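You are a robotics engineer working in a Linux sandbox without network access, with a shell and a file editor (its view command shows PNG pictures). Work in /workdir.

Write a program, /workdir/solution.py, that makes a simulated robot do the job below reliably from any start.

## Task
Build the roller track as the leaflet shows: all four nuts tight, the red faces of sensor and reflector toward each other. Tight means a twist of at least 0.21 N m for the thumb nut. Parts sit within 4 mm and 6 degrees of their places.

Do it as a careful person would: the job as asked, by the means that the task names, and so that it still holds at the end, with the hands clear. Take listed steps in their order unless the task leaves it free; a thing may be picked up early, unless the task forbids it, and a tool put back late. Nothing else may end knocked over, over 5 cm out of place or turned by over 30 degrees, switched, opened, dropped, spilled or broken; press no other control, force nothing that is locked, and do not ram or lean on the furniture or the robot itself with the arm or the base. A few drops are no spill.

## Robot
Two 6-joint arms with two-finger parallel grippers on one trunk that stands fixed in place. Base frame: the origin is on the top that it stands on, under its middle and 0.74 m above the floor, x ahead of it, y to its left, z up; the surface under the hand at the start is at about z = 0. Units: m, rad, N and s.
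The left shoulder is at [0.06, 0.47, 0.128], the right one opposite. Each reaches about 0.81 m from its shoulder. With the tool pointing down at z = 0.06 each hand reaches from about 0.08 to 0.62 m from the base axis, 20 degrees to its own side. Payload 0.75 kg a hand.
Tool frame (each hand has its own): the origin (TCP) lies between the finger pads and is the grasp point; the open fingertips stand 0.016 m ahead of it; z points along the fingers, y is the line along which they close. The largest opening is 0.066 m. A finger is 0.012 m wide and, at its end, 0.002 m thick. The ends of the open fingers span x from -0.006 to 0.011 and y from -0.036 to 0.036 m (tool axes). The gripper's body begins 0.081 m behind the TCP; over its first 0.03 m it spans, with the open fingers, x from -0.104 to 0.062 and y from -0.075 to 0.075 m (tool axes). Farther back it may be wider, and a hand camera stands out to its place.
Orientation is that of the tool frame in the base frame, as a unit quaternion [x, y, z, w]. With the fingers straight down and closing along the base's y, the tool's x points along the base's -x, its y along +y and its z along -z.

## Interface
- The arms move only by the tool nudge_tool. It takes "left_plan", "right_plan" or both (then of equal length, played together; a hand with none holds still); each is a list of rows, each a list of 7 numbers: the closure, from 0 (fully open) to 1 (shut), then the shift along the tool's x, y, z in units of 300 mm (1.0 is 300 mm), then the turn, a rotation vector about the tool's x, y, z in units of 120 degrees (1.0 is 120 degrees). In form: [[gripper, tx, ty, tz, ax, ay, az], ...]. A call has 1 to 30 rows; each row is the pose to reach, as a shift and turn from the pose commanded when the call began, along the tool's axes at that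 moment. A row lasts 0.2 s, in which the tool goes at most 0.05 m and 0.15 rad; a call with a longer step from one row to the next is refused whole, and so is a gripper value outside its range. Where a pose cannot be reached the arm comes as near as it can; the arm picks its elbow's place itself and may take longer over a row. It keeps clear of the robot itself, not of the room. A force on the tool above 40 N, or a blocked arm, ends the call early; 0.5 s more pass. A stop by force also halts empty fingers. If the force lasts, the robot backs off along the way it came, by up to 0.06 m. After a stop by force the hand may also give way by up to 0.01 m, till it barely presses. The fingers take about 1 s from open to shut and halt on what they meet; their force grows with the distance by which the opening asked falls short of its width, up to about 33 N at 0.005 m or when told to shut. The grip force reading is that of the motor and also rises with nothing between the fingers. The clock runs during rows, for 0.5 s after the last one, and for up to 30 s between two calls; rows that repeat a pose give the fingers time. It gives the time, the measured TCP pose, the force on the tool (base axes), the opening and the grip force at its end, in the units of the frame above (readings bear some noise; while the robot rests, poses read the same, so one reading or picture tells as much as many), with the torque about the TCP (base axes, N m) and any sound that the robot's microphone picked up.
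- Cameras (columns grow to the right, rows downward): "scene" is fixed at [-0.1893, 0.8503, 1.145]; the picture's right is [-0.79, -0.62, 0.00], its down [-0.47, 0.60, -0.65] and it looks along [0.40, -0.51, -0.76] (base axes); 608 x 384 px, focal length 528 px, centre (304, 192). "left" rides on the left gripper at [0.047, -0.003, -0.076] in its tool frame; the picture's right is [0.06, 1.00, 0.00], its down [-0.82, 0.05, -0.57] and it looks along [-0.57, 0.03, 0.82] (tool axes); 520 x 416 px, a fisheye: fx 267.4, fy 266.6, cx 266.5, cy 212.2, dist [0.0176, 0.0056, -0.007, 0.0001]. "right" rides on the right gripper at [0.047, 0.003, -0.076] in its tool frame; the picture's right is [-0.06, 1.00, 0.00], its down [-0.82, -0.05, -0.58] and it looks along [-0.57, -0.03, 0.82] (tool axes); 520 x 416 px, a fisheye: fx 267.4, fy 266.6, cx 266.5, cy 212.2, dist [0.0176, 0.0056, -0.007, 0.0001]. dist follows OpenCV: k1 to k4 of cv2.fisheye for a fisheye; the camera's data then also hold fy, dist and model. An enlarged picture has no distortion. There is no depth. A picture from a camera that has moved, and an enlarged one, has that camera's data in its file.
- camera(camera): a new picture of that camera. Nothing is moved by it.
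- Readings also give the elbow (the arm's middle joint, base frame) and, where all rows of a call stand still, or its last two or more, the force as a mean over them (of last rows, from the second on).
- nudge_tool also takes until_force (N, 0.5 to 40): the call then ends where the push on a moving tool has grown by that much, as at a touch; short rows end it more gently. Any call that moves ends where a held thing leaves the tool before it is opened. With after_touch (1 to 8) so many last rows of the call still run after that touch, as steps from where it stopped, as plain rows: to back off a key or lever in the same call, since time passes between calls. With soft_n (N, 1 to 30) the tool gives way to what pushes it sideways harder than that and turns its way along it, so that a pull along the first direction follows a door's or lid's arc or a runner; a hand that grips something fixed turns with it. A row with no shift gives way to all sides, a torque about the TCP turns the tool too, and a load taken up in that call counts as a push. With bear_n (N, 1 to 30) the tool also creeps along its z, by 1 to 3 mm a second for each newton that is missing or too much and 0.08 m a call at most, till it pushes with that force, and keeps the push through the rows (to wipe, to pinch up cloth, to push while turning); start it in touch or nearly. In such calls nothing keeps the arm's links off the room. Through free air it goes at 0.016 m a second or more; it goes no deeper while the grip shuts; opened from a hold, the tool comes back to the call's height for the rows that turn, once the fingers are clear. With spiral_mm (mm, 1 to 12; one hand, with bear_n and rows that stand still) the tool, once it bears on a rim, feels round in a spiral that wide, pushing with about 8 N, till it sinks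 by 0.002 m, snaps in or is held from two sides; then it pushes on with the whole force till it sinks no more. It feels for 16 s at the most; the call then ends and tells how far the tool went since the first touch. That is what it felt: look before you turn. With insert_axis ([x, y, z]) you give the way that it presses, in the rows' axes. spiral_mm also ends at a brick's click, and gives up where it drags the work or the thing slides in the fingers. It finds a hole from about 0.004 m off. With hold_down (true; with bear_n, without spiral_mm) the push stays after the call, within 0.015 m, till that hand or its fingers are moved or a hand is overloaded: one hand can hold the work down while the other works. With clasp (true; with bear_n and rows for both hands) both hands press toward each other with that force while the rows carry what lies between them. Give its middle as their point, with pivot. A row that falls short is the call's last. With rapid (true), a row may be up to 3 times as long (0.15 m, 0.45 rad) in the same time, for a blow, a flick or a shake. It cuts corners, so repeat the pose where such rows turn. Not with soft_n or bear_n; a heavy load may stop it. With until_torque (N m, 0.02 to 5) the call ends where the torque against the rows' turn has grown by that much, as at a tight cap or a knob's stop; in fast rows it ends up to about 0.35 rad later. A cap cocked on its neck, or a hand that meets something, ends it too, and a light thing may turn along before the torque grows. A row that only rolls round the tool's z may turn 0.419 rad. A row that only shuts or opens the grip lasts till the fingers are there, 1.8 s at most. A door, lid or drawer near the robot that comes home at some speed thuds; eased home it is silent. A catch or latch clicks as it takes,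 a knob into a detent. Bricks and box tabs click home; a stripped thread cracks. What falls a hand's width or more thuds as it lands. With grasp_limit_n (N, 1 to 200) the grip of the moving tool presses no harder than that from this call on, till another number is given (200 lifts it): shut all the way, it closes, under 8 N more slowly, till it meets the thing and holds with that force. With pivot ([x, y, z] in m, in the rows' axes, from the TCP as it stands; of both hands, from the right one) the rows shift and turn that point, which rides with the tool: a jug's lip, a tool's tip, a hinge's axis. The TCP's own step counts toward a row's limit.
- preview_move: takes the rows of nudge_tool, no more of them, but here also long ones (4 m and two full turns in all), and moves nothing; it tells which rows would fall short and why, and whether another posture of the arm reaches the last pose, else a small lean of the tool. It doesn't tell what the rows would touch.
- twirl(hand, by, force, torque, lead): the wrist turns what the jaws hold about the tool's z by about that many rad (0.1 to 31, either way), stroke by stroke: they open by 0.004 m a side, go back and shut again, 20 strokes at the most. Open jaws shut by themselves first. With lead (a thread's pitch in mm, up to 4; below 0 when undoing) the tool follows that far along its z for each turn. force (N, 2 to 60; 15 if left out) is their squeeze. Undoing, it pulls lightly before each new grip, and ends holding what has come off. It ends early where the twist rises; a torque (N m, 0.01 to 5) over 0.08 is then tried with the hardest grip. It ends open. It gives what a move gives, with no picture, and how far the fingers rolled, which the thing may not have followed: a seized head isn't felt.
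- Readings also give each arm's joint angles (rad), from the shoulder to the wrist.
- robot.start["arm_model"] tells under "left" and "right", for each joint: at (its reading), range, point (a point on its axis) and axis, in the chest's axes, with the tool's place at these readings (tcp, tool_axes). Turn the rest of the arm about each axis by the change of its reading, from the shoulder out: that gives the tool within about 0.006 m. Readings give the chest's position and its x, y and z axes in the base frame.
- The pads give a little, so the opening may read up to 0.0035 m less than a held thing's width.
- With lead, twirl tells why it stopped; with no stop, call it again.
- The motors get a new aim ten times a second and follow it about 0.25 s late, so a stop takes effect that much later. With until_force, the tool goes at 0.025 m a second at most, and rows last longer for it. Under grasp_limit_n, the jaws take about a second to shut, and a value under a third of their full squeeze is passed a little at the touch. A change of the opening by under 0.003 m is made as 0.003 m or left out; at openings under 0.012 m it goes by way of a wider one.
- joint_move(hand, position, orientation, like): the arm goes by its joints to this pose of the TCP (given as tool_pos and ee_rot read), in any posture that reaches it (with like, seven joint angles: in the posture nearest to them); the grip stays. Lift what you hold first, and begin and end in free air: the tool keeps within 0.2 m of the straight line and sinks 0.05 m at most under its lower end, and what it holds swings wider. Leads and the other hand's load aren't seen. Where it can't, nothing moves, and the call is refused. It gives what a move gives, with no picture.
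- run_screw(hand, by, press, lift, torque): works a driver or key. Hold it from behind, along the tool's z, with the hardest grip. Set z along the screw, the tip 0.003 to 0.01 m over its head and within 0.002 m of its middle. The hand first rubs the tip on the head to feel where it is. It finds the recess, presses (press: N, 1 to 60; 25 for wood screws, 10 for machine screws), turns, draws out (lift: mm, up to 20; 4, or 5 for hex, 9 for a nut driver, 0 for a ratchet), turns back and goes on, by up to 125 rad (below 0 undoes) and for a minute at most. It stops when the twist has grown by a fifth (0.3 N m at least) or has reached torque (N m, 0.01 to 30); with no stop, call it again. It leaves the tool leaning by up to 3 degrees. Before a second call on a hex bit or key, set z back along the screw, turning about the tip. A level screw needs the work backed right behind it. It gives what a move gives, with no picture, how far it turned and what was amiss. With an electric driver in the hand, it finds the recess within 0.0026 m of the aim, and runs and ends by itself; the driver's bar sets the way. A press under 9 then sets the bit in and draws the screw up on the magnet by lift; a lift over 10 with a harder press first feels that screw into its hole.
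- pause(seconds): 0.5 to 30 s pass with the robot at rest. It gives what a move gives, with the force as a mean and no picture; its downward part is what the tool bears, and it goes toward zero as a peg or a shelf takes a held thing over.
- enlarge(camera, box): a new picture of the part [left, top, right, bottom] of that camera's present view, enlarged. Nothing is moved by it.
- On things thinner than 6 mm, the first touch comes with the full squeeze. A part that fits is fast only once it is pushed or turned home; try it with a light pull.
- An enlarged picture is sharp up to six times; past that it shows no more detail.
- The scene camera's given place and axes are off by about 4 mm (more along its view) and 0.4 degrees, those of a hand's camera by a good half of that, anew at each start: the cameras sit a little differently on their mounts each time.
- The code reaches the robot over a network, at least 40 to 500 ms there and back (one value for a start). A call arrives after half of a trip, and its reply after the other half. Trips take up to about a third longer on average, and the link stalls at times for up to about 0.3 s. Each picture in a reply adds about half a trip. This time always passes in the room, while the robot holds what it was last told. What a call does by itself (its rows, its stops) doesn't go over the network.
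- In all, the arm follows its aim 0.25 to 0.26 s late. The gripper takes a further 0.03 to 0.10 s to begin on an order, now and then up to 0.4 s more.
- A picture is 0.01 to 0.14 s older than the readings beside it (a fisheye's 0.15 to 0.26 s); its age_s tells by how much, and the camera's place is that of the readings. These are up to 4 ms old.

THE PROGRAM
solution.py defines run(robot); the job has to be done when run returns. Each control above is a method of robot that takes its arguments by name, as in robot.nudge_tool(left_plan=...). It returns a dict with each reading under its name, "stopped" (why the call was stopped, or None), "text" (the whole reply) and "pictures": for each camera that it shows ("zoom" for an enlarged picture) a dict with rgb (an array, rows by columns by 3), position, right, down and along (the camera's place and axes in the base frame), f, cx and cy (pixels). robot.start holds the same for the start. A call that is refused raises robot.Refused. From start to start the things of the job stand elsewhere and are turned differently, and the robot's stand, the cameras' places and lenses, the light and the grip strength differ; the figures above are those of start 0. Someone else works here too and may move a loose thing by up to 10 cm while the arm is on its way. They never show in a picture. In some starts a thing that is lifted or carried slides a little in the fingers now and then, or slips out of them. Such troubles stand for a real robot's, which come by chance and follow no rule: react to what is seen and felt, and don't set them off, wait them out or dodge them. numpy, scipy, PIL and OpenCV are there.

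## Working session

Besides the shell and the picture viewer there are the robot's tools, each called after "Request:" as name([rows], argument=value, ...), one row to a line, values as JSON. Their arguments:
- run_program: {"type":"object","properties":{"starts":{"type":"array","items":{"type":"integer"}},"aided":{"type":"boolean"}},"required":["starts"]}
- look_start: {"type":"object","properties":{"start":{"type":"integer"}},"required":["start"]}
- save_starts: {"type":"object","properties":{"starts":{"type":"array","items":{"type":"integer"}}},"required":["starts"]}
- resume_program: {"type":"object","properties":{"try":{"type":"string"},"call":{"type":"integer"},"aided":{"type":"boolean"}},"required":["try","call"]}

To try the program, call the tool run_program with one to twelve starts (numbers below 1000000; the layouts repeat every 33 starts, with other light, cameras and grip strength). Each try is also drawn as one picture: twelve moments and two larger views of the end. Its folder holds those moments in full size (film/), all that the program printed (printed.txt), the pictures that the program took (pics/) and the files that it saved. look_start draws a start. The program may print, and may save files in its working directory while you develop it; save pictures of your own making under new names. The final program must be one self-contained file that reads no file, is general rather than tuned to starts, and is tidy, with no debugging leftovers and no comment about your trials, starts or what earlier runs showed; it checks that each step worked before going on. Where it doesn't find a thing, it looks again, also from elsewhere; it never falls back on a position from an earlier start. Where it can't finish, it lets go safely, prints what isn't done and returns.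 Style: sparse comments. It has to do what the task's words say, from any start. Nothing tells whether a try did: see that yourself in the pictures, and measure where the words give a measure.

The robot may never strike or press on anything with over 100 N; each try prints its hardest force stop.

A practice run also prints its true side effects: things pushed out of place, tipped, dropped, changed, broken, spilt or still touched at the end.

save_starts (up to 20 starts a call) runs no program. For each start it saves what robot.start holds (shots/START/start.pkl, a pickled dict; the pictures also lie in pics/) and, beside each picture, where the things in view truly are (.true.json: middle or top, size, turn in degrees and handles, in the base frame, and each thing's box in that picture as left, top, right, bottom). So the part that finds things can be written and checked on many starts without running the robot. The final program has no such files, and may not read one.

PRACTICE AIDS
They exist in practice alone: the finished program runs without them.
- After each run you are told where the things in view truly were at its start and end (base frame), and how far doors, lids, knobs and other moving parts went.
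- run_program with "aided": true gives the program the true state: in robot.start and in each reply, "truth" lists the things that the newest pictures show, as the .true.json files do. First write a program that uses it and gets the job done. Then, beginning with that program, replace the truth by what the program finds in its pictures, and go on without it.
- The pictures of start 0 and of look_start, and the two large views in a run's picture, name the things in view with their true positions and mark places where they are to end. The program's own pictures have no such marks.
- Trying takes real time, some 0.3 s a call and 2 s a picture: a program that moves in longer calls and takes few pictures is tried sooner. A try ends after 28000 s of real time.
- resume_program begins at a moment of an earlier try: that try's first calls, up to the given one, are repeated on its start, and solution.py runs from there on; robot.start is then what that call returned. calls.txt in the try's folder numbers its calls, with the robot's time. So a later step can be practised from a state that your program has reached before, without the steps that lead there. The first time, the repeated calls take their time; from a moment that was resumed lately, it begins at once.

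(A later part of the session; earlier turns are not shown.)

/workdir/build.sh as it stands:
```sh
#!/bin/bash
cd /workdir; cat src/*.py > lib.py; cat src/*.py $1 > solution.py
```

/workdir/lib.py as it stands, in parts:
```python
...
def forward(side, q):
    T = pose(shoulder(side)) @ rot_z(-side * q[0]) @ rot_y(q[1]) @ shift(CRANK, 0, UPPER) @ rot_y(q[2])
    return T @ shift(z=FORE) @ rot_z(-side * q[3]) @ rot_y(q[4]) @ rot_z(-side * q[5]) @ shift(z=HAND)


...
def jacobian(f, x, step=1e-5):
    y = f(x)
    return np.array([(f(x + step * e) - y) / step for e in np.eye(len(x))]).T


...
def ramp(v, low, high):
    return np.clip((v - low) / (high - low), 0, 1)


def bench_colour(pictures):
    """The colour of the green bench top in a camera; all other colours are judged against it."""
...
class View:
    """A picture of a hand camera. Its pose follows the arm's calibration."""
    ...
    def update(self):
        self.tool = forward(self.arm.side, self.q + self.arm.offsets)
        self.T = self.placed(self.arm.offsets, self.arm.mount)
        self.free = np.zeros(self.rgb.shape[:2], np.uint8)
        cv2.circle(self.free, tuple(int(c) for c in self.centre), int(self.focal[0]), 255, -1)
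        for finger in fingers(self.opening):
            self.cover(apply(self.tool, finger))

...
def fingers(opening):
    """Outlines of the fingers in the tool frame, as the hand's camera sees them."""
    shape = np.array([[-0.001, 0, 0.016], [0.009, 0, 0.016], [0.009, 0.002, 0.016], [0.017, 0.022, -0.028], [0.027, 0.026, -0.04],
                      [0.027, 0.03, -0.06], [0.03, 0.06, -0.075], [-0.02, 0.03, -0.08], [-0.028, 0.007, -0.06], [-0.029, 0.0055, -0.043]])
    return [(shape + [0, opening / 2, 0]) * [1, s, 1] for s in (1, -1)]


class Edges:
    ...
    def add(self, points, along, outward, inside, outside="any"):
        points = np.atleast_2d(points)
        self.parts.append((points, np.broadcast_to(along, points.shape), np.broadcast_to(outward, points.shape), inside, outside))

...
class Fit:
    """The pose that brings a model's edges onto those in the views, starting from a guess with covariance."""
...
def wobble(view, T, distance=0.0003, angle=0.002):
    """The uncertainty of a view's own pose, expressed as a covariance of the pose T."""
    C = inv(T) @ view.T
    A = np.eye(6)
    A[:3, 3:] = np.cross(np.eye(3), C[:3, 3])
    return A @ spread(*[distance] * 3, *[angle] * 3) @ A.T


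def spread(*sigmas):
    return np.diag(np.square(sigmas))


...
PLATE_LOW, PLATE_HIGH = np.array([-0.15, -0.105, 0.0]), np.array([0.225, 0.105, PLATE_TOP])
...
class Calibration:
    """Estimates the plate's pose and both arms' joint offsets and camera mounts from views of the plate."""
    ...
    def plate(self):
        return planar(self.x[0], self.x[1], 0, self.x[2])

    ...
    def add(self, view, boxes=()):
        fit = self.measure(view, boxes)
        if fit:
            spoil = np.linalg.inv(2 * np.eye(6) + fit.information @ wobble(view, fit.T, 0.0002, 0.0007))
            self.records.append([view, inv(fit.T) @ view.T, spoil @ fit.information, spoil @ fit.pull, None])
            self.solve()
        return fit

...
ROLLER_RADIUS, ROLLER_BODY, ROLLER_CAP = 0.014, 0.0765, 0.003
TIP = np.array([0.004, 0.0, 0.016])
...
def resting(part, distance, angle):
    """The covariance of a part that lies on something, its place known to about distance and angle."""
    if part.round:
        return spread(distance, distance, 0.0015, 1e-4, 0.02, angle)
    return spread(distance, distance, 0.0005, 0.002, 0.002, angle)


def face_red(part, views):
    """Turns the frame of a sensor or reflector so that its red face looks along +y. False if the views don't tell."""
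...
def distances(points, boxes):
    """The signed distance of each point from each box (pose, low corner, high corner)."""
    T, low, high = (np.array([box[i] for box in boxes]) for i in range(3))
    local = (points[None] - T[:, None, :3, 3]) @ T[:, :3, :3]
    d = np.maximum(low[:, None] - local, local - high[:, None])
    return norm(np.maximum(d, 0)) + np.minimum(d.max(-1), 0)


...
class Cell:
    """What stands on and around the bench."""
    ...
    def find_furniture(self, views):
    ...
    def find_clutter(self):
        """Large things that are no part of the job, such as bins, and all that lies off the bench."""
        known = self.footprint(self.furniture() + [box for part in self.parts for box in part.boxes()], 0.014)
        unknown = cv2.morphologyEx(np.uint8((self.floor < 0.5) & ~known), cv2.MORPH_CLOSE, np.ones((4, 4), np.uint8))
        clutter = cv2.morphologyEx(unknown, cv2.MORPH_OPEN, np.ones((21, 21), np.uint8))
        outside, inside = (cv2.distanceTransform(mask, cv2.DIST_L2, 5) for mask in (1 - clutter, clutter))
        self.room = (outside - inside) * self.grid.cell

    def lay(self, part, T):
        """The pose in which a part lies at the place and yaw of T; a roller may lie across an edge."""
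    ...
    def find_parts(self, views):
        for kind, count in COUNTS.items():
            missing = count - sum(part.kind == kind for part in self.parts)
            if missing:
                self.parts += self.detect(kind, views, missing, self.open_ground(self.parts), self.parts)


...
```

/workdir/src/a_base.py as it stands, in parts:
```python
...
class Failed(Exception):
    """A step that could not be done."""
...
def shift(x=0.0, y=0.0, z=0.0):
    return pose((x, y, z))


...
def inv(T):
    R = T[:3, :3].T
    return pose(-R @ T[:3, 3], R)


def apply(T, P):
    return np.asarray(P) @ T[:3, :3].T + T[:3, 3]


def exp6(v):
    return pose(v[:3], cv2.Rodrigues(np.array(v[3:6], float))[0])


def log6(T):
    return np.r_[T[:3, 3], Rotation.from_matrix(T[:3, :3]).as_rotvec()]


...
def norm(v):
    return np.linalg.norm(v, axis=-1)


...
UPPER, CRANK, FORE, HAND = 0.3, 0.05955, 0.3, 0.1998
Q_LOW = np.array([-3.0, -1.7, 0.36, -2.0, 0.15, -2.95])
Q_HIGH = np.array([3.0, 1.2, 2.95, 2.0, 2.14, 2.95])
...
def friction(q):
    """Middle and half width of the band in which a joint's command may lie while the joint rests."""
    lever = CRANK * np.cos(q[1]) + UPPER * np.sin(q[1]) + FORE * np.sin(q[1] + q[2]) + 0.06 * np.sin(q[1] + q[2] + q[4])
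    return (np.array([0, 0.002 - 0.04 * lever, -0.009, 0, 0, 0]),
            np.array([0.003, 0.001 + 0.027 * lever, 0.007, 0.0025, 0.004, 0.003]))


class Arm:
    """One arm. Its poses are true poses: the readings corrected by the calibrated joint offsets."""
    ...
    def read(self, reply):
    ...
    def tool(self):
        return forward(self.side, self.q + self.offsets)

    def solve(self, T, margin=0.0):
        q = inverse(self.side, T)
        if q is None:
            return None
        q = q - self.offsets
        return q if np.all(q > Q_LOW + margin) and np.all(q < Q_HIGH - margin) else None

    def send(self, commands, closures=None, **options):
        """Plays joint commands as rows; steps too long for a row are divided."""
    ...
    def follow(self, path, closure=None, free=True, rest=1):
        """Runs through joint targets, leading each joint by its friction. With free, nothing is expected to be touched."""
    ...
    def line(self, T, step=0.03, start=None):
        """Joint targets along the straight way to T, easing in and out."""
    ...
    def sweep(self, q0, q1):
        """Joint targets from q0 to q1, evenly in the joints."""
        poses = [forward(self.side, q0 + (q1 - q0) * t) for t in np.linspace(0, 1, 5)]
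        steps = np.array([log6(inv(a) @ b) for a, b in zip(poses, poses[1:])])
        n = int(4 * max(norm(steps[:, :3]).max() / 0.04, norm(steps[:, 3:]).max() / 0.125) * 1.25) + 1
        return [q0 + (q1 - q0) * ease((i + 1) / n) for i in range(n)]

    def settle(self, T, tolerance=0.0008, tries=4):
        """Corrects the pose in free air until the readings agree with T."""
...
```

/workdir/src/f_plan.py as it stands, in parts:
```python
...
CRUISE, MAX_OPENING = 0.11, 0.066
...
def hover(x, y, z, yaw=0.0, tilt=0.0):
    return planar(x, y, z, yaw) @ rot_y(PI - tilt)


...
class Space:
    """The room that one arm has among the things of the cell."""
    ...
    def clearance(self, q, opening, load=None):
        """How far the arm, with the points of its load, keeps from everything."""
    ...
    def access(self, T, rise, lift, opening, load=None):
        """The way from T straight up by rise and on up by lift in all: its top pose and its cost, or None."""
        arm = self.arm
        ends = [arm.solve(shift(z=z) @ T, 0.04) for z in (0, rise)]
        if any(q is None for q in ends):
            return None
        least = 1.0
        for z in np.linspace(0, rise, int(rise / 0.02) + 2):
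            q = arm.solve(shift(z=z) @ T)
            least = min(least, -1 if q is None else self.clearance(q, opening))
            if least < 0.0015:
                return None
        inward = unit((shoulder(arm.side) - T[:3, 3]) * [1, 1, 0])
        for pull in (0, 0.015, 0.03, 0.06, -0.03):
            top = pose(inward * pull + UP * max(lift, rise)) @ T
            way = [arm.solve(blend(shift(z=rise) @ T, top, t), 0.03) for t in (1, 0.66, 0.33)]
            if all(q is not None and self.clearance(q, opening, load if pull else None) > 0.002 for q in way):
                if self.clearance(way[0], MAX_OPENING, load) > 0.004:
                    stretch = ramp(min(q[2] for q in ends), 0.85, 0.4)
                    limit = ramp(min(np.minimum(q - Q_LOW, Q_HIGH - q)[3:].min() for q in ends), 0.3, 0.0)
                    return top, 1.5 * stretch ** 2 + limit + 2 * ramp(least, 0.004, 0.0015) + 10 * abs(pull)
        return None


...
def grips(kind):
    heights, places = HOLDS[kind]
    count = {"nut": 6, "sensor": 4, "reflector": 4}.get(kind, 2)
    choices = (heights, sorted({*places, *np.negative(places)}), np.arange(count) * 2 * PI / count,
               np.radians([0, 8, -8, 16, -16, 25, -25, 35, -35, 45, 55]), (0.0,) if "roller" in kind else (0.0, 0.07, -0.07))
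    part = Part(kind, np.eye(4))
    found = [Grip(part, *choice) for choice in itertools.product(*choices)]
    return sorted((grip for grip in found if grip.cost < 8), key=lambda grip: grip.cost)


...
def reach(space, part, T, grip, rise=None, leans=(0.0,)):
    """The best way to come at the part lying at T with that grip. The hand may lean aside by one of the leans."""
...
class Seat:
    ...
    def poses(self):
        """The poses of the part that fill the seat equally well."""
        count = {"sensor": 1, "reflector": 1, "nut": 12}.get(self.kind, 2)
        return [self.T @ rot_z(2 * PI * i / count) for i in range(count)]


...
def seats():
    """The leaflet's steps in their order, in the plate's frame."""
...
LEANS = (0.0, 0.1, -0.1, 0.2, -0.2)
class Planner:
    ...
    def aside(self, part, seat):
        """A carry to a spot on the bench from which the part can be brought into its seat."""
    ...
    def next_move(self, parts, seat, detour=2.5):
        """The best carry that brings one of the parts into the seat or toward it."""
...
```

```bash
cd /workdir
cat > src/g_job.py <<'E'
# ------------------------------------------------------------------ the job

class Moved(Failed):
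    """A part is not where it was last seen."""


def closure_for(opening):
    return float(np.clip(1 - opening / MAX_OPENING, 0, 1))


def note(*words):
    pass


class Job:
    def __init__(self, robot):
        self.robot = robot
        self.arms = [Arm(robot, "left"), Arm(robot, "right")]
        self.calibration = Calibration(self.arms)
        self.seats = seats()
        self.cell = None

    # ---- moving and looking

    def other(self, arm):
        return self.arms[arm is self.arms[0]]

    def space(self, arm, without=None):
        return Space(self.cell, arm, self.other(arm), arm.held[0] if arm.held else without)

    def move(self, arm, path, opening=None, **options):
        stopped = arm.follow(path, None if opening is None else closure_for(opening), **options)
        if stopped:
            raise Failed("the %s arm was stopped: %s" % (arm.name, stopped))

    def travel(self, arm, T, opening=None):
        """Goes to T through free air."""
        goal = arm.solve(T)
        load = apply(inv(arm.held[1]), arm.held[0].points) if arm.held else None
        route = None if goal is None else self.space(arm).route(arm.q, goal, max(arm.opening, opening or 0), load)
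        if route is None:
            raise Failed("there is no free way for the %s arm" % arm.name)
        path = [q for a, b in zip([arm.q] + route, route) for q in arm.sweep(a, b)]
        self.move(arm, path, opening, rest=2)

    def park(self, arm):
        T = hover(0.3, 0.45 * arm.side, 0.26)
        if norm(arm.tool[:3, 3] - T[:3, 3]) > 0.03:
            self.travel(arm, T)

    def look(self, arm):
        return View(arm, self.robot.camera(camera=arm.name)["pictures"][arm.name])

    def look_from(self, arm, poses):
        """A view from the first of the poses that the arm can get to, or None."""
        space = self.space(arm)
        for T in poses:
            q = arm.solve(T, 0.03)
            if q is not None and space.clearance(q, MAX_OPENING) > 0.015 and space.route(arm.q, q, MAX_OPENING):
                self.travel(arm, T, MAX_OPENING)
                return self.look(arm)
        return None

    def boxes(self, without=None):
        return [box for part in self.cell.parts if part is not without for box in part.boxes()]

    # ---- getting to know the cell

    def find_plate(self):
        views = [View(arm, self.robot.start["pictures"][arm.name]) for arm in self.arms]
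        for x, y in ((0.31, 0.14), (0.3, 0.25), (0.25, 0.15)):
            for arm in self.arms:
                self.move(arm, arm.sweep(arm.q, arm.solve(hover(x, y * arm.side, 0.27))), MAX_OPENING, rest=2)
                views.append(self.look(arm))
                arm.bench = bench_colour([view.rgb for view in views if view.arm is arm])
            for view in views[:-5:-1]:
                self.calibration.add(view)
            if self.calibration.records:
                return views
        raise Failed("the base plate was not found")

    def calibrate(self, arm):
        """Views of the plate from many postures."""
        views, s = [], arm.side
        for dx, dy, z, yaw, tilt in ((-0.03, 0.1, 0.2, -90, 8), (0.015, 0.1, 0.14, -130, 0), (-0.07, 0.06, 0.14, -45, 0),
                                     (-0.05, 0.05, 0.15, 30, 0), (-0.12, 0.1, 0.2, 0, -10), (-0.02, 0.08, 0.17, -20, 20)):
            x, y = self.calibration.x[:2]
            view = self.look_from(arm, [hover(x + dx, y - 0.03 + s * (dy + extra), z, np.radians(yaw) * s, np.radians(tilt))
                                        for extra in np.arange(0, 0.4, 0.02)])
            if view:
                self.calibration.add(view)
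                views.append(view)
        return views

    def overview(self, arm, offset=0.0):
        """Views of the arm's half of the bench."""
        x, y = self.calibration.x[:2] + offset
        views = []
        for dx, dy, z, tilt in ((-0.17, 0.17, 0.27, 0), (0, 0.2, 0.27, 0), (0.11, 0.22, 0.31, 10), (0.14, 0.42, 0.3, 8), (0, 0.42, 0.28, 0), (-0.14, 0.42, 0.28, 0)):
            shifts = [d for e in np.arange(0, 0.4, 0.02) for d in ((0, e), (e, 0), (-e, 0))]
            views.append(self.look_from(arm, [hover(max(x + dx, 0.17) + ex, y + arm.side * (dy + ey), z, 0, np.radians(tilt)) for ex, ey in shifts]))
        self.park(arm)
        return [view for view in views if view]

    def survey(self):
        views = self.find_plate()
        self.cell = Cell(self.calibration.plate)
        self.cell.leaflet = shift(self.cell.plate[0, 3] + 0.11, self.cell.plate[1, 3] - 0.05)
        self.park(self.arms[1])
        for arm in self.arms:
            views += self.calibrate(arm) + self.overview(arm)
        for view in views:
            view.update()
        self.cell = Cell(self.calibration.plate)
        self.cell.find_furniture(views)
        self.cell.find_parts(views)
        for part in self.cell.parts:
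            if part.kind in ("sensor", "reflector"):
                face_red(part, views)
        self.cell.find_clutter()

    # ---- taking and setting down

    def refine(self, part, view, distance):
        """Updates the pose of a part at rest from a view. False if the view doesn't show it there."""
        prior = resting(part, distance, min(0.15, distance / part.high[0])) + wobble(view, part.T)
        fit = Fit([view], part.edges, part.T, prior, (9, 6, 4, 2.5), self.boxes(part))
        note("refine", part.kind, fit.seen, round(fit.score, 2), np.round(log6(inv(part.T) @ fit.T) * 1e3, 1))
        if fit.score > 0.33 and fit.support > 8:
            part.T = fit.T
            return True
        return False

    def way_to(self, arm, part, grip):
        way = reach(self.space(arm, part), part, part.T, grip, leans=LEANS + (0.35, -0.35) * part.round)
        if way is None:
            raise Failed("the %s can't be gripped as planned" % part.kind)
        return way

    def take(self, move):
        arm, part, grip = move.arm, move.part, move.grip
        self.park(self.other(arm))
        self.travel(arm, move.take.top, MAX_OPENING)
        if not self.refine(part, self.look(arm), 0.003):
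            raise Moved(part)
        way = self.way_to(arm, part, grip)
        self.move(arm, arm.line(shift(z=way.rise) @ way.T), way.opening + 0.012, rest=2)
        if not self.refine(part, self.look(arm), 0.0015):
            self.move(arm, arm.line(way.top))
            raise Moved(part)
        way = self.way_to(arm, part, grip)
        self.move(arm, arm.line(shift(z=way.rise - 0.004) @ way.T), way.opening, rest=2)
        arm.settle(shift(z=way.rise - 0.004) @ way.T, 0.0012, 2)
        self.move(arm, arm.line(way.T, 0.015), rest=2)
        arm.settle(way.T, 0.0012, 1)
        held = inv(part.T) @ arm.tool
        note("grip", np.round(log6(inv(way.T) @ arm.tool) * 1e3, 1), round(arm.opening, 4), round(way.opening, 4))
        arm.send([arm.command] * 2, [1.0, 1.0])
        note("opening", arm.opening)
        if not -0.0055 < arm.opening - grip.width < 0.0035:
            self.let_go(arm, way)
            raise Moved(part)
        arm.held = part, self.centred(part, grip, way, held)
        self.move(arm, arm.line(shift(z=way.rise) @ way.T, 0.02))
        self.move(arm, arm.line(way.top))

    @staticmethod
    def centred(part, grip, way, held):
        """The tool's pose in the part's frame once the fingers have centred and squared the part."""
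        error = log6(inv(way.T) @ part.T @ held)
        return grip.T @ exp6(error * [1, 0, 1, 0, 1, 0])

    def let_go(self, arm, way):
        arm.send([arm.command] * 2, [closure_for(way.opening)] * 2)
        arm.held = None
        T = arm.tool
        self.move(arm, arm.line(shift(z=way.rise) @ T, 0.02), free=False)
        self.move(arm, arm.line(way.top))

    def in_hand(self, arm, view):
        """Measures how the part lies in the fingers."""
        part, held = arm.held
        tips = held @ shift(*TIP)
        A = np.zeros((6, 6))
        A[:3, :3] = A[3:, 3:] = tips[:3, :3]
        A[:3, 3:] = np.cross(np.eye(3), tips[:3, 3]) @ tips[:3, :3]
        prior = A @ spread(0.002, 0.0007, 0.0015, 0.015, 0.03, 0.008) @ A.T
        if part.round:
            prior[3], prior[:, 3] = 0, 0
            prior[3, 3] = 1e-8
        guess = view.tool @ inv(held)
        fit = Fit([view], part.edges, guess, prior, (12, 8, 5, 3))
        note("in hand", part.kind, fit.seen, round(fit.score, 2), np.round(log6(inv(guess) @ fit.T) * 1e3, 1), np.round(np.sqrt(np.diag(fit.covariance)) * 1e3, 1))
        if fit.score > 0.33:
            part.T = fit.T
            arm.held = part, inv(fit.T) @ view.tool
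            return True
        return False

    def put_aside(self, move):
        arm, part, way = move.arm, move.part, move.put
        self.travel(arm, way.top)
        self.move(arm, arm.line(shift(z=0.015) @ move.T @ arm.held[1]), rest=2)
        self.in_hand(arm, self.look(arm))
        self.move(arm, arm.line(shift(z=-0.0015) @ move.T @ arm.held[1], 0.006), free=False, rest=2)
        part.T = self.cell.lay(part, arm.tool @ inv(arm.held[1]))
        self.let_go(arm, way)

    def insert(self, move):
        arm, part, way, seat = move.arm, move.part, move.put, move.seat
        self.travel(arm, way.top)
        depth = seat.mouth - move.T[2, 3] - (ROLLER_RADIUS - 0.0035) * part.round
        at = lambda z: shift(z=z) @ move.T @ arm.held[1]
        self.move(arm, arm.line(at(depth + 0.012)), rest=2)
        self.in_hand(arm, self.look(arm))
        self.move(arm, arm.line(at(depth + 0.004), 0.005), rest=2)
        arm.settle(at(depth + 0.004), 0.0006)
        err = lambda z: np.round(log6(inv(shift(z=z) @ move.T) @ arm.tool @ inv(arm.held[1])) * 1e3, 1)
        note("above", err(depth + 0.004), arm.force)
        self.move(arm, arm.line(at(depth - 0.007), 0.004), free=False, rest=2)
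        note("probe", err(depth - 0.007), arm.force)
        self.in_hand(arm, self.look(arm))
        if err(depth - 0.007)[2] > 3:
            r = self.robot.nudge_tool(**{arm.name + "_plan": [[1.0, 0, 0, 0, 0, 0, 0]] * 3}, bear_n=6, spiral_mm=4, insert_axis=(-arm.tool[2, :3]).tolist())
            arm.read(r)
            arm.command = arm.q + friction(arm.q)[0]
            note("spiral", r["text"][:300], err(0))
            self.in_hand(arm, self.look(arm))
        if part.kind == "nut":
            return self.screw(move)
        self.move(arm, arm.line(at(-0.002), 0.008), free=False, rest=2)
        note("down", err(0), arm.force)
        self.in_hand(arm, self.look(arm))
        note("seated", err(0))
        self.let_go(arm, way)
        part.T = self.cell.plate @ min(seat.poses(), key=lambda T: norm(log6(inv(self.cell.plate @ T) @ move.T)))
        self.refine(part, self.look(arm), 0.002)
        part.fitted, seat.part = True, part

    def screw(self, move):
        arm, part, way, seat = move.arm, move.part, move.put, move.seat
        for _ in range(3):
            r = self.robot.twirl(hand=arm.name, by=31, force=20, torque=0.3, lead=1.25)
            arm.read(r)
            arm.command = arm.q + friction(arm.q)[0]
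            note("twirl", r["text"][:400], np.round((arm.tool @ inv(arm.held[1]))[:3, 3] - move.T[:3, 3], 4))
            self.look(arm)
            if "twist" in r["text"][:400]:
                break
        self.let_go(arm, way)
        part.T, part.fitted, seat.part = move.T, True, part

    # ---- the steps

    def carry_out(self, move):
        note("==", move.arm.name, move.part.kind, "->", move.seat.name if move.seat else np.round(move.T[:2, 3], 3), round(move.cost, 1),
             "tilt", round(np.degrees(np.arccos(-move.grip.T[2, 2]))))
        self.take(move)
        self.insert(move) if move.seat else self.put_aside(move)

    def in_the_way(self):
        frame = [(self.cell.plate, PLATE_LOW + [0.004, 0.004, 0], PLATE_HIGH + [-0.004, -0.004, 0.1])]
        return [part for part in self.cell.parts if not part.fitted and distances(apply(part.T, part.points), frame).min() < 0]

    def step(self):
        """Does the next thing that has to be done. False when all is done."""
        planner = Planner(self.cell, self.arms)
        free = [seat for seat in self.seats if not seat.part]
        if not free:
            return False
        for part in self.in_the_way():
            move = planner.aside(part, next(seat for seat in free if seat.kind == part.kind))
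            if move:
                self.carry_out(move)
                return True
        move = planner.next_move([part for part in self.cell.parts if part.kind == free[0].kind and not part.fitted], free[0])
        if move is None:
            raise Failed("no way was found to fit the " + free[0].name)
        self.carry_out(move)
        return True


E
cat > spy.py <<'E'
import pickle as _pickle, time as _time, os as _os, sys as _sys
np.set_printoptions(suppress=True,linewidth=200,precision=1)
class Spy:
    def __init__(s,robot,n=0):
        s.robot=robot; s.start=robot.start; s.Refused=robot.Refused; s.log=[]; s.n=n; s.pics=0; s.t=0
    def __getattr__(s,name):
        if name.startswith('_'): raise AttributeError(name)
        f=getattr(s.robot,name)
        def call(**kw):
            s.n+=1
            r=f(**kw); s.t=r.get('time_s',s.t)
            s.log.append((s.n,name,kw,{k:v for k,v in r.items() if k!='pictures'}))
            if r.get('stopped'): note('!',name,str(r['stopped'])[:160])
            return r
        return call
SPY=None; LOG=[]; VIEWS=[]
def note(*w):
    LOG.append('%d %s'%(SPY.n if SPY else 0,' '.join(str(x) for x in w)))
class _P(_pickle.Pickler):
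    def persistent_id(s,o): return 'robot' if isinstance(o,Spy) else None
    def reducer_override(s,o):
        if isinstance(o,View): 
            d={k:v for k,v in o.__dict__.items() if k not in('rgb','image','free')}
            return (_mk,('View',),d)
        if not isinstance(o,type) and type(o).__name__ in _CL: return (_mk,(type(o).__name__,),o.__dict__)
        return NotImplemented
_CL=('Job','Arm','Calibration','Cell','Part','Seat','Grid','Grip','Move','Reach')
def _flat(o,memo):
    if isinstance(o,Spy): return ('@robot',)
    n=type(o).__name__
    if n in _CL or n=='View':
        if id(o) in memo: return ('@ref',id(o))
        memo[id(o)]=1
        return ('@obj',id(o),n,{k:_flat(v,memo) for k,v in o.__dict__.items() if not(n=='View' and k in('rgb','image','free')) and not(n=='Grid' and k=='xy')})
    if isinstance(o,list): return ['@list']+[_flat(x,memo) for x in o]
    if isinstance(o,tuple): return ('@tuple',)+tuple(_flat(x,memo) for x in o)
    if isinstance(o,dict): return ('@dict',)+tuple((_flat(k,memo),_flat(v,memo)) for k,v in o.items())
    return o
def _unflat(o,memo,robot):
    if isinstance(o,list): return [_unflat(x,memo,robot) for x in o[1:]]
    if isinstance(o,tuple):
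        if o[0]=='@robot': return robot
        if o[0]=='@ref': return memo[o[1]]
        if o[0]=='@tuple': return tuple(_unflat(x,memo,robot) for x in o[1:])
        if o[0]=='@dict': return {_unflat(k,memo,robot):_unflat(v,memo,robot) for k,v in o[1:]}
        x=object.__new__(globals()[o[2]]); memo[o[1]]=x
        for k,v in o[3].items(): setattr(x,k,_unflat(v,memo,robot))
        if o[2]=='Cell': x.grid=Cell(x.plate0 if hasattr(x,'plate0') else shift(0,x.grid.low[1]+.8)).grid; x.grid.xy=x.grid.xy[:x.floor.shape[0],:x.floor.shape[1]]
        return x
    return o
def checkpoint(job):
    import gzip
    with gzip.open('cp_%d.pkl'%SPY.n,'wb',1) as f: _pickle.dump(_flat(job,{}),f)
def restore(f,robot):
    import gzip
    return _unflat(_pickle.load(gzip.open(f,'rb')),{},robot)
def start_job(robot,resume=None):
    global SPY
    SPY=Spy(robot,int(resume.split('_')[-1][:-4]) if resume else 0)
    if resume:
        job=restore(resume,SPY)
        if 'left_tool_pos' in robot.start:
            for a in job.arms: a.read(robot.start)
    else: job=Job(SPY)
    look=Job.look
    def logged(self,arm):
        v=look(self,arm); SPY.pics+=1
        VIEWS.append(dict(n=SPY.n,arm=arm.name,q=v.q,opening=v.opening,rgb=v.rgb,focal=v.focal,centre=v.centre,dist=v.dist,on_tool=v.on_tool,offsets=arm.offsets,mount=arm.mount,bench=arm.bench,
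            held=arm.held and (arm.held[0].kind,arm.held[1]),parts=self.cell and [(p.kind,p.T,p.fitted) for p in self.cell.parts],plate=self.calibration.plate,truth=SPY.log[-1][3].get('truth')))
        return v
    Job.look=logged
    return job
def finish():
    open('log.txt','w').write('\n'.join(LOG)+'\n'); _pickle.dump(SPY.log,open('calls.pkl','wb')); _pickle.dump(VIEWS,open('views.pkl','wb'))
    print('calls',SPY.n,'pics',SPY.pics,'t',SPY.t)
E
python - <<'E'
s=open('/workdir/spy.py').read()
a=s.index('class _P('); b=s.index('_CL=')
open('/workdir/spy.py','w').write(s[:a]+s[b:])
E
cat > devmain.py <<'E'
def run(robot):
    import traceback
    job=start_job(robot,RESUME)
    try:
        if not RESUME:
            job.survey(); note('parts',len(job.cell.parts))
        for k in range(STEPS):
            checkpoint(job)
            if not job.step(): break
        checkpoint(job)
    except Exception as e:
        note(traceback.format_exc()[-700:]); print('EXC',repr(e))
    finish()
E
cat > mk.sh <<'E'
#!/bin/bash
# mk.sh STEPS [checkpoint]
cd /workdir; if [ -n "$2" ]; then R="'/workdir/runs/$2'"; else R=None; fi
echo "STEPS=$1; RESUME=$R" > cfg.py; ./build.sh "spy.py ${MAIN:-devmain.py} cfg.py"; python -c "import solution"
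E
chmod +x mk.sh; ./mk.sh 12
```

```text
(no output)
```

Request:
run_program(starts=[6], aided=true)

```text
start 6: the program ran to its end; ended at 132 s after 68 calls; force stops 1, the hardest at 40 N; side effects: rt rail1 is still touched; picture: runs/016_start6/film.png
truly, at the start (base frame, m): slotted rail middle [0.354, 0.154, 0.02], turned 0.0 degrees; guide strip middle [0.402, 0.242, 0.008], turned 1.0 degrees; slotted rail middle [0.444, 0.203, 0.02], turned -179.0 degrees; guide strip middle [0.372, 0.287, 0.008], turned -1.0 degrees; plain roller middle [0.3, -0.452, 0.024], turned -93.0 degrees; plain roller middle [0.232, -0.615, 0.014], turned 82.0 degrees; plain roller middle [0.595, -0.376, 0.014], turned -87.0 degrees; brake roller middle [0.305, -0.356, 0.024], turned -93.0 degrees; plain roller middle [0.302, -0.404, 0.024], turned -93.0 degrees; light sensor middle [0.497, 0.369, 0.038], turned -102.0 degrees; reflector middle [0.403, 0.379, 0.038], turned -139.0 degrees; end stop middle [0.316, 0.357, 0.031], turned 71.0 degrees; thumb nut middle [0.607, -0.469, 0.009], turned -127.0 degrees; thumb nut middle [0.477, -0.222, 0.009], turned -97.0 degrees; thumb nut middle [0.507, -0.441, 0.009], turned -5.0 degrees; roller cradle middle [0.302, -0.404, 0.014], turned -93.0 degrees
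truly, at the end (base frame, m): slotted rail middle [0.354, 0.154, 0.02], turned 0.0 degrees; guide strip middle [0.402, 0.242, 0.008], turned 1.0 degrees; slotted rail middle [0.437, -0.048, 0.101], turned -90.0 degrees; guide strip middle [0.372, 0.287, 0.008], turned -1.0 degrees; plain roller middle [0.3, -0.452, 0.024], turned -93.0 degrees; plain roller middle [0.232, -0.615, 0.014], turned 82.0 degrees; plain roller middle [0.595, -0.376, 0.014], turned -87.0 degrees; brake roller middle [0.305, -0.356, 0.024], turned -93.0 degrees; plain roller middle [0.302, -0.404, 0.024], turned -93.0 degrees; light sensor middle [0.497, 0.369, 0.038], turned -102.0 degrees; reflector middle [0.403, 0.379, 0.038], turned -139.0 degrees; end stop middle [0.316, 0.357, 0.031], turned 71.0 degrees; thumb nut middle [0.607, -0.469, 0.009], turned -127.0 degrees; thumb nut middle [0.477, -0.222, 0.009], turned -97.0 degrees; thumb nut middle [0.529, -0.507, 0.009], turned 78.0 degrees; thumb nut middle [0.507, -0.441, 0.009], turned -5.0 degrees
EXC Failed('the left arm was stopped: stopped in row 3 (left hand): the force on the tool passed its limit at 40 N (the readings are from after the stop); the commanded pose is now the measured one')
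calls 68 pics 28 t 132.4
```

```bash
cd /workdir; cat runs/016_start6/log.txt; ls runs/016_start6 runs/016_start6/pics | head -60; tail -12 runs/016_start6/calls.txt | cut -c1-200
```

```text
55 parts 16
55 == left rail -> far rail 1.4 tilt 25
57 refine rail 152 0.85 [ 0.7  0.1 -0.2 -0.  -0.7  0.8]
59 refine rail 120 0.67 [-0.3  0.5 -0.   0.  -0.6  0.3]
63 grip [-0.6  1.5  2.6 -0.3  2.4 -0.1] 0.03 0.03
64 opening 0.0178
68 ! nudge_tool stopped in row 3 (left hand): the force on the tool passed its limit at 40 N (the readings are from after the stop); the commanded pose is now the measured one
68 ~~~~~~~^^
  File "solution.py", line 1568, in step
    self.carry_out(move)
    ~~~~~~~~~~~~~~^^^^^^
  File "solution.py", line 1548, in carry_out
    self.insert(move) if move.seat else self.put_aside(move)
    ~~~~~~~~~~~^^^^^^
  File "solution.py", line 1503, in insert
    self.move(arm, arm.line(at(depth + 0.012)), rest=2)
    ~~~~~~~~~^^^^^^^^^^^^^^^^^^^^^^^^^^^^^^^^^^^^^^^^^^
  File "solution.py", line 1323, in move
    raise Failed("the %s arm was stopped: %s" % (arm.name, stopped))
<run_path>.Failed: the left arm was stopped: stopped in row 3 (left hand): the force on the tool passed its limit at 40 N (the readings are from after the stop); the commanded pose is now the measured one

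runs/016_start6:
calls.pkl
calls.txt
cp_55.pkl
film
film.png
log.txt
pics
printed.txt
solution.py
views.pkl

runs/016_start6/pics:
000_left.json
000_left.png
000_right.json
000_right.png
000_scene.json
000_scene.png
002_left.json
002_left.png
004_right.json
004_right.png
008_left.json
008_left.png
011_left.json
011_left.png
013_left.json
013_left.png
016_left.json
016_left.png
018_left.json
018_left.png
021_left.json
021_left.png
023_left.json
023_left.png
025_left.json
025_left.png
028_left.json
028_left.png
030_left.json
030_left.png
032_left.json
032_left.png
035_left.json
035_left.png
039_right.json
039_right.png
041_right.json
041_right.png
044_right.json
044_right.png
046_right.json
046_right.png
049_right.json
049_right.png
051_right.json
051_right.png
054_right.json
57 115.4 s camera
58 117.3 s nudge_tool
59 117.4 s camera
60 118.7 s nudge_tool
61 119.8 s nudge_tool
62 121.4 s nudge_tool
63 122.6 s nudge_tool
64 123.8 s nudge_tool
65 125.2 s nudge_tool
66 126.8 s nudge_tool
67 131.2 s nudge_tool
68 132.4 s nudge_tool
```

```bash
cd /workdir; cat > calls.py <<'E'
import sys,pickle,numpy as np
np.set_printoptions(suppress=True,linewidth=200,precision=4)
d,a,b=sys.argv[1],int(sys.argv[2]),int(sys.argv[3])
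for n,name,kw,r in pickle.load(open(f'runs/{d}/calls.pkl','rb')):
    if a<=n<=b and name!='camera':
        h=kw.get('hand') or ('left' if 'left_plan' in kw else 'right'); p=kw.get(h+'_plan')
        print(n,name[:5],h[0],p and len(p),p and np.round(np.array(p[-1][1:4])*300,1),np.array(r[h+'_tool_pos']),np.round(r[h+'_contact_force']),r[h+'_opening'],r[h+'_gripper_force'],(r['stopped'] or '')[:50])
E
python calls.py 016_start6 58 68; ls runs/016_start6/film
```

```text
58 nudge l 6 [-30.8  -0.2  68.9] [0.455  0.201  0.0574] [ 2. -2.  5.] 0.042 0.0 
60 nudge l 3 [  6.1  -2.3 -10. ] [0.4543 0.2003 0.0542] [14. -7. -1.] 0.03 0.1 
61 nudge l 3 [0.8 1.  0.2] [0.4527 0.2013 0.0528] [ 19. -12.  -2.] 0.03 0.0 
62 nudge l 5 [-17.1   1.9  46.5] [0.454  0.2014 0.0179] [ 2. -0.  3.] 0.03 0.1 
63 nudge l 3 [  3.5  -0.5 -12.4] [0.4523 0.2034 0.0158] [ 18. -11.  -2.] 0.03 0.1 
64 nudge l 2 [0. 0. 0.] [0.4522 0.2034 0.016 ] [ 8. -5.  1.] 0.0178 20.0 
65 nudge l 4 [ 17.6  -2.  -42.8] [0.4531 0.2034 0.0546] [  2.   0. -11.] 0.0178 20.0 
66 nudge l 5 [ 29.3   1.4 -68.4] [0.4516 0.2016 0.1274] [  4.  -2. -10.] 0.0178 20.3 
67 nudge l 19 [  25.8 -248.8   13.3] [ 0.4359 -0.0487  0.126 ] [  8. -10.   0.] 0.0178 19.8 
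68 nudge l 3 [-4.3 -2.3 -1.6] [ 0.4356 -0.0442  0.0975] [-8. 11. -5.] 0.0178 20.1 stopped in row 3 (left hand): the force on the too
00_0s.png
01_8s.png
02_25s.png
03_30s.png
04_43s.png
05_50s.png
06_64s.png
07_69s.png
08_82s.png
09_115s.png
10_131s.png
11_132s.png
```

View /workdir/runs/016_start6/film.png

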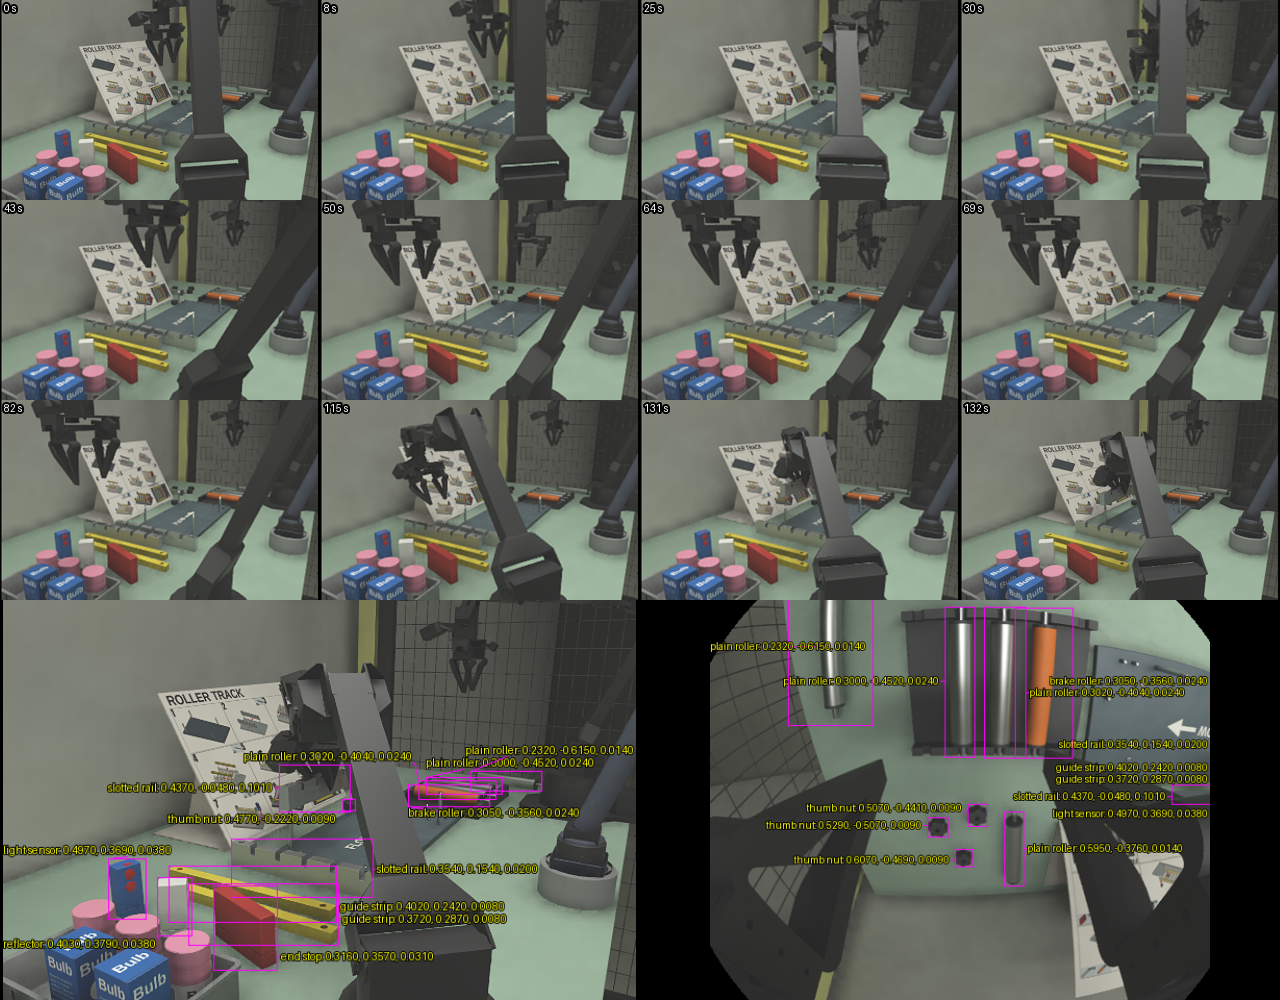

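```bash
cd /workdir; cat > t28.py <<'E'
from lib import *
import pickle,sys
np.set_printoptions(suppress=True,linewidth=200,precision=2)
last={}
for n,name,kw,r in pickle.load(open('runs/016_start6/calls.pkl','rb')):
    if name!='nudge_tool': continue
    h='left' if 'left_plan' in kw else 'right'; s=1 if h=='left' else -1
    q=np.delete(r[h+'_joint angles'],2); T=forward(s,q)
    J=jacobian(lambda x: np.r_[forward(s,x)[:3,3],log6(forward(s,x)@inv(T))[3:]],q)
    tau=J.T@np.r_[r[h+'_contact_force'],r[h+'_moment']]
    d=np.sign(np.round((q-last.get(h,q))/.004)).astype(int); last[h]=q
    if n>25: print(n,h[0],q[1:3],d,tau,round(norm(r[h+'_contact_force'])))
E
python t28.py; python - <<'E'
import pickle
print(pickle.load(open('/workdir/runs/016_start6/calls.pkl','rb'))[-1][3]['text'][:1200])
E
```

```text
26 l [-0.16  1.59] [ 1 -1  1  1 -1  1] [-0.27  0.06 -1.47 -0.28 -1.31  0.  ] 5
28 l [-0.55  1.9 ] [ 1 -1  1 -1  1  1] [-0.18 -0.09 -2.28 -0.3  -1.5   0.03] 7
30 l [-0.38  1.86] [-1  1 -1  1 -1 -1] [-0.06  0.23  2.63  0.    1.75  0.05] 8
31 r [0.02 1.65] [ 1  1 -1  1 -1 -1] [ 0.2   0.66  2.91 -0.21  1.88 -0.01] 9
33 r [0.23 1.56] [-1  1 -1 -1 -1 -1] [0.26 0.7  3.42 0.05 2.07 0.02] 11
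35 r [0.14 1.68] [ 1 -1  1  1 -1  1] [ 0.11  0.33 -3.2  -0.02 -2.15 -0.04] 12
37 r [0.21 1.56] [-1  1 -1 -1  1  1] [ 0.04  0.43  3.11 -0.11  2.21 -0.01] 10
39 r [-0.02  1.7 ] [ 0 -1  1  1  1 -1] [-0.6   0.22 -3.32 -0.09 -2.67 -0.01] 12
41 r [-0.01  1.81] [-1  1  1 -1 -1 -1] [-0.04 -1.75 -1.58 -0.05 -0.05  0.06] 5
43 r [-0.28  1.72] [ 1 -1 -1  1  1  1] [-0.21  1.1   0.44 -0.22 -0.72 -0.01] 4
45 r [0.03 1.4 ] [-1  1 -1  0  1 -1] [0.31 0.51 3.22 0.19 1.78 0.04] 12
47 r [0.25 0.97] [-1  1 -1 -1  1 -1] [-0.11  1.8   4.12  0.14  2.6  -0.02] 17
49 r [0.18 1.1 ] [-1 -1  1  1 -1 -1] [ 0.41 -0.39 -4.1   0.2  -3.14  0.03] 18
51 r [-0.22  1.63] [-1 -1  1 -1  1  0] [-0.01  0.13 -2.8   0.13 -2.19 -0.01] 10
53 r [-0.67  1.97] [ 0 -1  1  1  1  0] [-0.26 -0.   -2.2  -0.32 -1.53 -0.01] 7
55 r [-0.38  1.85] [ 1  1 -1  0 -1  1] [-0.16  0.5   2.74 -0.25  1.6  -0.03] 8
56 l [0.73 0.84] [ 1  1 -1  1  1  1] [ 0.74  1.34  4.16 -0.19  3.19  0.03] 20
58 l [0.78 0.99] [-1  1  1 -1 -1 -1] [ 0.22 -2.13 -1.32  0.39  0.18 -0.01] 5
60 l [0.78 1.  ] [ 1  0  1 -1 -1 -1] [-0.91 -0.51 -3.51 -0.   -2.9  -0.03] 16
61 l [0.77 1.01] [ 0 -1  1  0 -1 -1] [-0.45 -0.19 -4.63  0.26 -4.02  0.  ] 22
62 l [0.81 1.06] [-1  1  1  0 -1 -1] [-0.42 -1.45 -0.96  0.01  0.14  0.03] 4
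63 l [0.81 1.07] [-1 -1  1  0 -1 -1] [-0.53 -1.17 -5.16  0.22 -3.84  0.  ] 21
64 l [0.81 1.07] [ 0 -1  1  0  0  0] [-0.15 -1.45 -2.83  0.34 -1.7   0.06] 10
65 l [0.78 1.  ] [ 0 -1 -1  1  1  1] [-0.57  4.62  1.69 -0.67 -1.37  0.05] 11
66 l [0.72 0.86] [ 1 -1 -1  1  1  1] [-0.37  4.19  1.15 -0.55 -1.71 -0.  ] 10
67 l [0.93 0.48] [ 1  1 -1  1 -1  1] [-0.21  0.25 -1.44 -0.12 -2.1  -0.02] 13
68 l [0.93 0.57] [-1  0  1  1 -1 -1] [-0.05  3.42  3.87 -0.29  2.76  0.  ] 15
time_s: 132.4
left_tool_pos: [0.4356, -0.0442, 0.0975]
left_ee_rot: [0.702, -0.685, 0.141, 0.134]
left_contact_force: [-8.0, 11.1, -4.9]
left_mean force: [22.62, -27.76, -1.53]
left_moment: [-0.16, 0.0, 0.0]
left_opening: 0.0178
left_gripper_force: 20.1
left_joint angles: [0.866, 0.927, 0.0, 0.574, 0.246, 1.333, 2.44]
left_elbow: [0.2391, 0.26, 0.2609]
right_tool_pos: [0.3019, -0.4447, 0.2613]
right_ee_rot: [0.001, 1.0, 0.018, -0.004]
right_contact_force: [-0.5, 0.2, 0.0]
right_mean force: [-0.58, 1.07, -0.02]
right_moment: [-0.02, 0.0, 0.01]
right_opening: 0.066
right_gripper_force: 0.1
right_joint angles: [0.073, -0.375, 0.0, 1.84, 0.038, 1.682, 0.079]
right_elbow: [0.0057, -0.4743, 0.4289]
left joints allow a turn about the tool's z of: [5.411, -0.524]
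chest position: [0.0, -0.0, 0.128]
chest axes: [[1.0, 0.0, 0.0], [0.0, 1.0, 0.0], [0.0, 0.0, 1.0]]
stops so far: 1, the hardest at 40 N
stopped in row 3 (left hand): the force on the tool passed its limit at 40 N (the readings are from after the stop); the commanded pose is now the measured one
```

```bash
cd /workdir
python - <<'E'
f='/workdir/src/a_base.py'; s=open(f).read()
s=s.replace('Q_LOW = np.array([-3.0, -1.7, 0.36,','Q_LOW = np.array([-3.0, -1.7, 0.76,'); open(f,'w').write(s)
f='/workdir/src/f_plan.py'; s=open(f).read()
s=s.replace('ramp(min(q[2] for q in ends), 0.85, 0.4)','ramp(min(q[2] for q in ends), 1.3, 0.8)').replace('35, -35, 45, 55]','35, -35, 45, 54, 62]').replace('grip.cost < 8','grip.cost < 8.5')
open(f,'w').write(s)
f='/workdir/src/g_job.py'; s=open(f).read()
s=s.replace('''        arm.settle(shift(z=way.rise - 0.004) @ way.T, 0.0012, 2)
''','').replace('''        arm.settle(way.T, 0.0012, 1)
''','')
open(f,'w').write(s)
E
./mk.sh 12 016_start6/cp_55.pkl
```

```text
(no output)
```

Request:
resume_program(try="016_start6", call=55, aided=true)

```text
start 6: the program ran to its end; ended at 288 s after 104 calls; force stops 0; side effects: none; picture: runs/017_start6/film.png
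truly, at the start (base frame, m): slotted rail middle [0.354, 0.154, 0.02], turned 0.0 degrees; guide strip middle [0.402, 0.242, 0.008], turned 1.0 degrees; slotted rail middle [0.444, 0.203, 0.02], turned -179.0 degrees; guide strip middle [0.372, 0.287, 0.008], turned -1.0 degrees; plain roller middle [0.3, -0.452, 0.024], turned -93.0 degrees; plain roller middle [0.232, -0.615, 0.014], turned 82.0 degrees; plain roller middle [0.595, -0.376, 0.014], turned -87.0 degrees; brake roller middle [0.305, -0.356, 0.024], turned -93.0 degrees; plain roller middle [0.302, -0.404, 0.024], turned -93.0 degrees; light sensor middle [0.497, 0.369, 0.038], turned -102.0 degrees; reflector middle [0.403, 0.379, 0.038], turned -139.0 degrees; end stop middle [0.316, 0.357, 0.031], turned 71.0 degrees; thumb nut middle [0.607, -0.469, 0.009], turned -127.0 degrees; thumb nut middle [0.477, -0.222, 0.009], turned -97.0 degrees; thumb nut middle [0.507, -0.441, 0.009], turned -5.0 degrees; roller cradle middle [0.302, -0.404, 0.014], turned -93.0 degrees
truly, at the end (base frame, m): slotted rail middle [0.264, -0.054, 0.089], turned -91.0 degrees; guide strip middle [0.402, 0.242, 0.008], turned 1.0 degrees; slotted rail middle [0.438, -0.052, 0.032], turned -90.0 degrees; guide strip middle [0.372, 0.287, 0.008], turned -1.0 degrees; plain roller middle [0.3, -0.452, 0.024], turned -93.0 degrees; plain roller middle [0.351, 0.043, 0.076], turned -91.0 degrees; plain roller middle [0.595, -0.376, 0.014], turned -87.0 degrees; brake roller middle [0.305, -0.356, 0.024], turned -93.0 degrees; plain roller middle [0.302, -0.404, 0.024], turned -93.0 degrees; light sensor middle [0.497, 0.369, 0.038], turned -102.0 degrees; reflector middle [0.403, 0.379, 0.038], turned -139.0 degrees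; end stop middle [0.316, 0.357, 0.031], turned 71.0 degrees; thumb nut middle [0.607, -0.469, 0.009], turned -127.0 degrees; thumb nut middle [0.477, -0.222, 0.009], turned -97.0 degrees; thumb nut middle [0.529, -0.507, 0.009], turned 78.0 degrees; thumb nut middle [0.507, -0.441, 0.009], turned -5.0 degrees
EXC Moved(<<run_path>.Part object at 0x7f0c41a0d8b0>)
calls 159 pics 23 t 287.5
```

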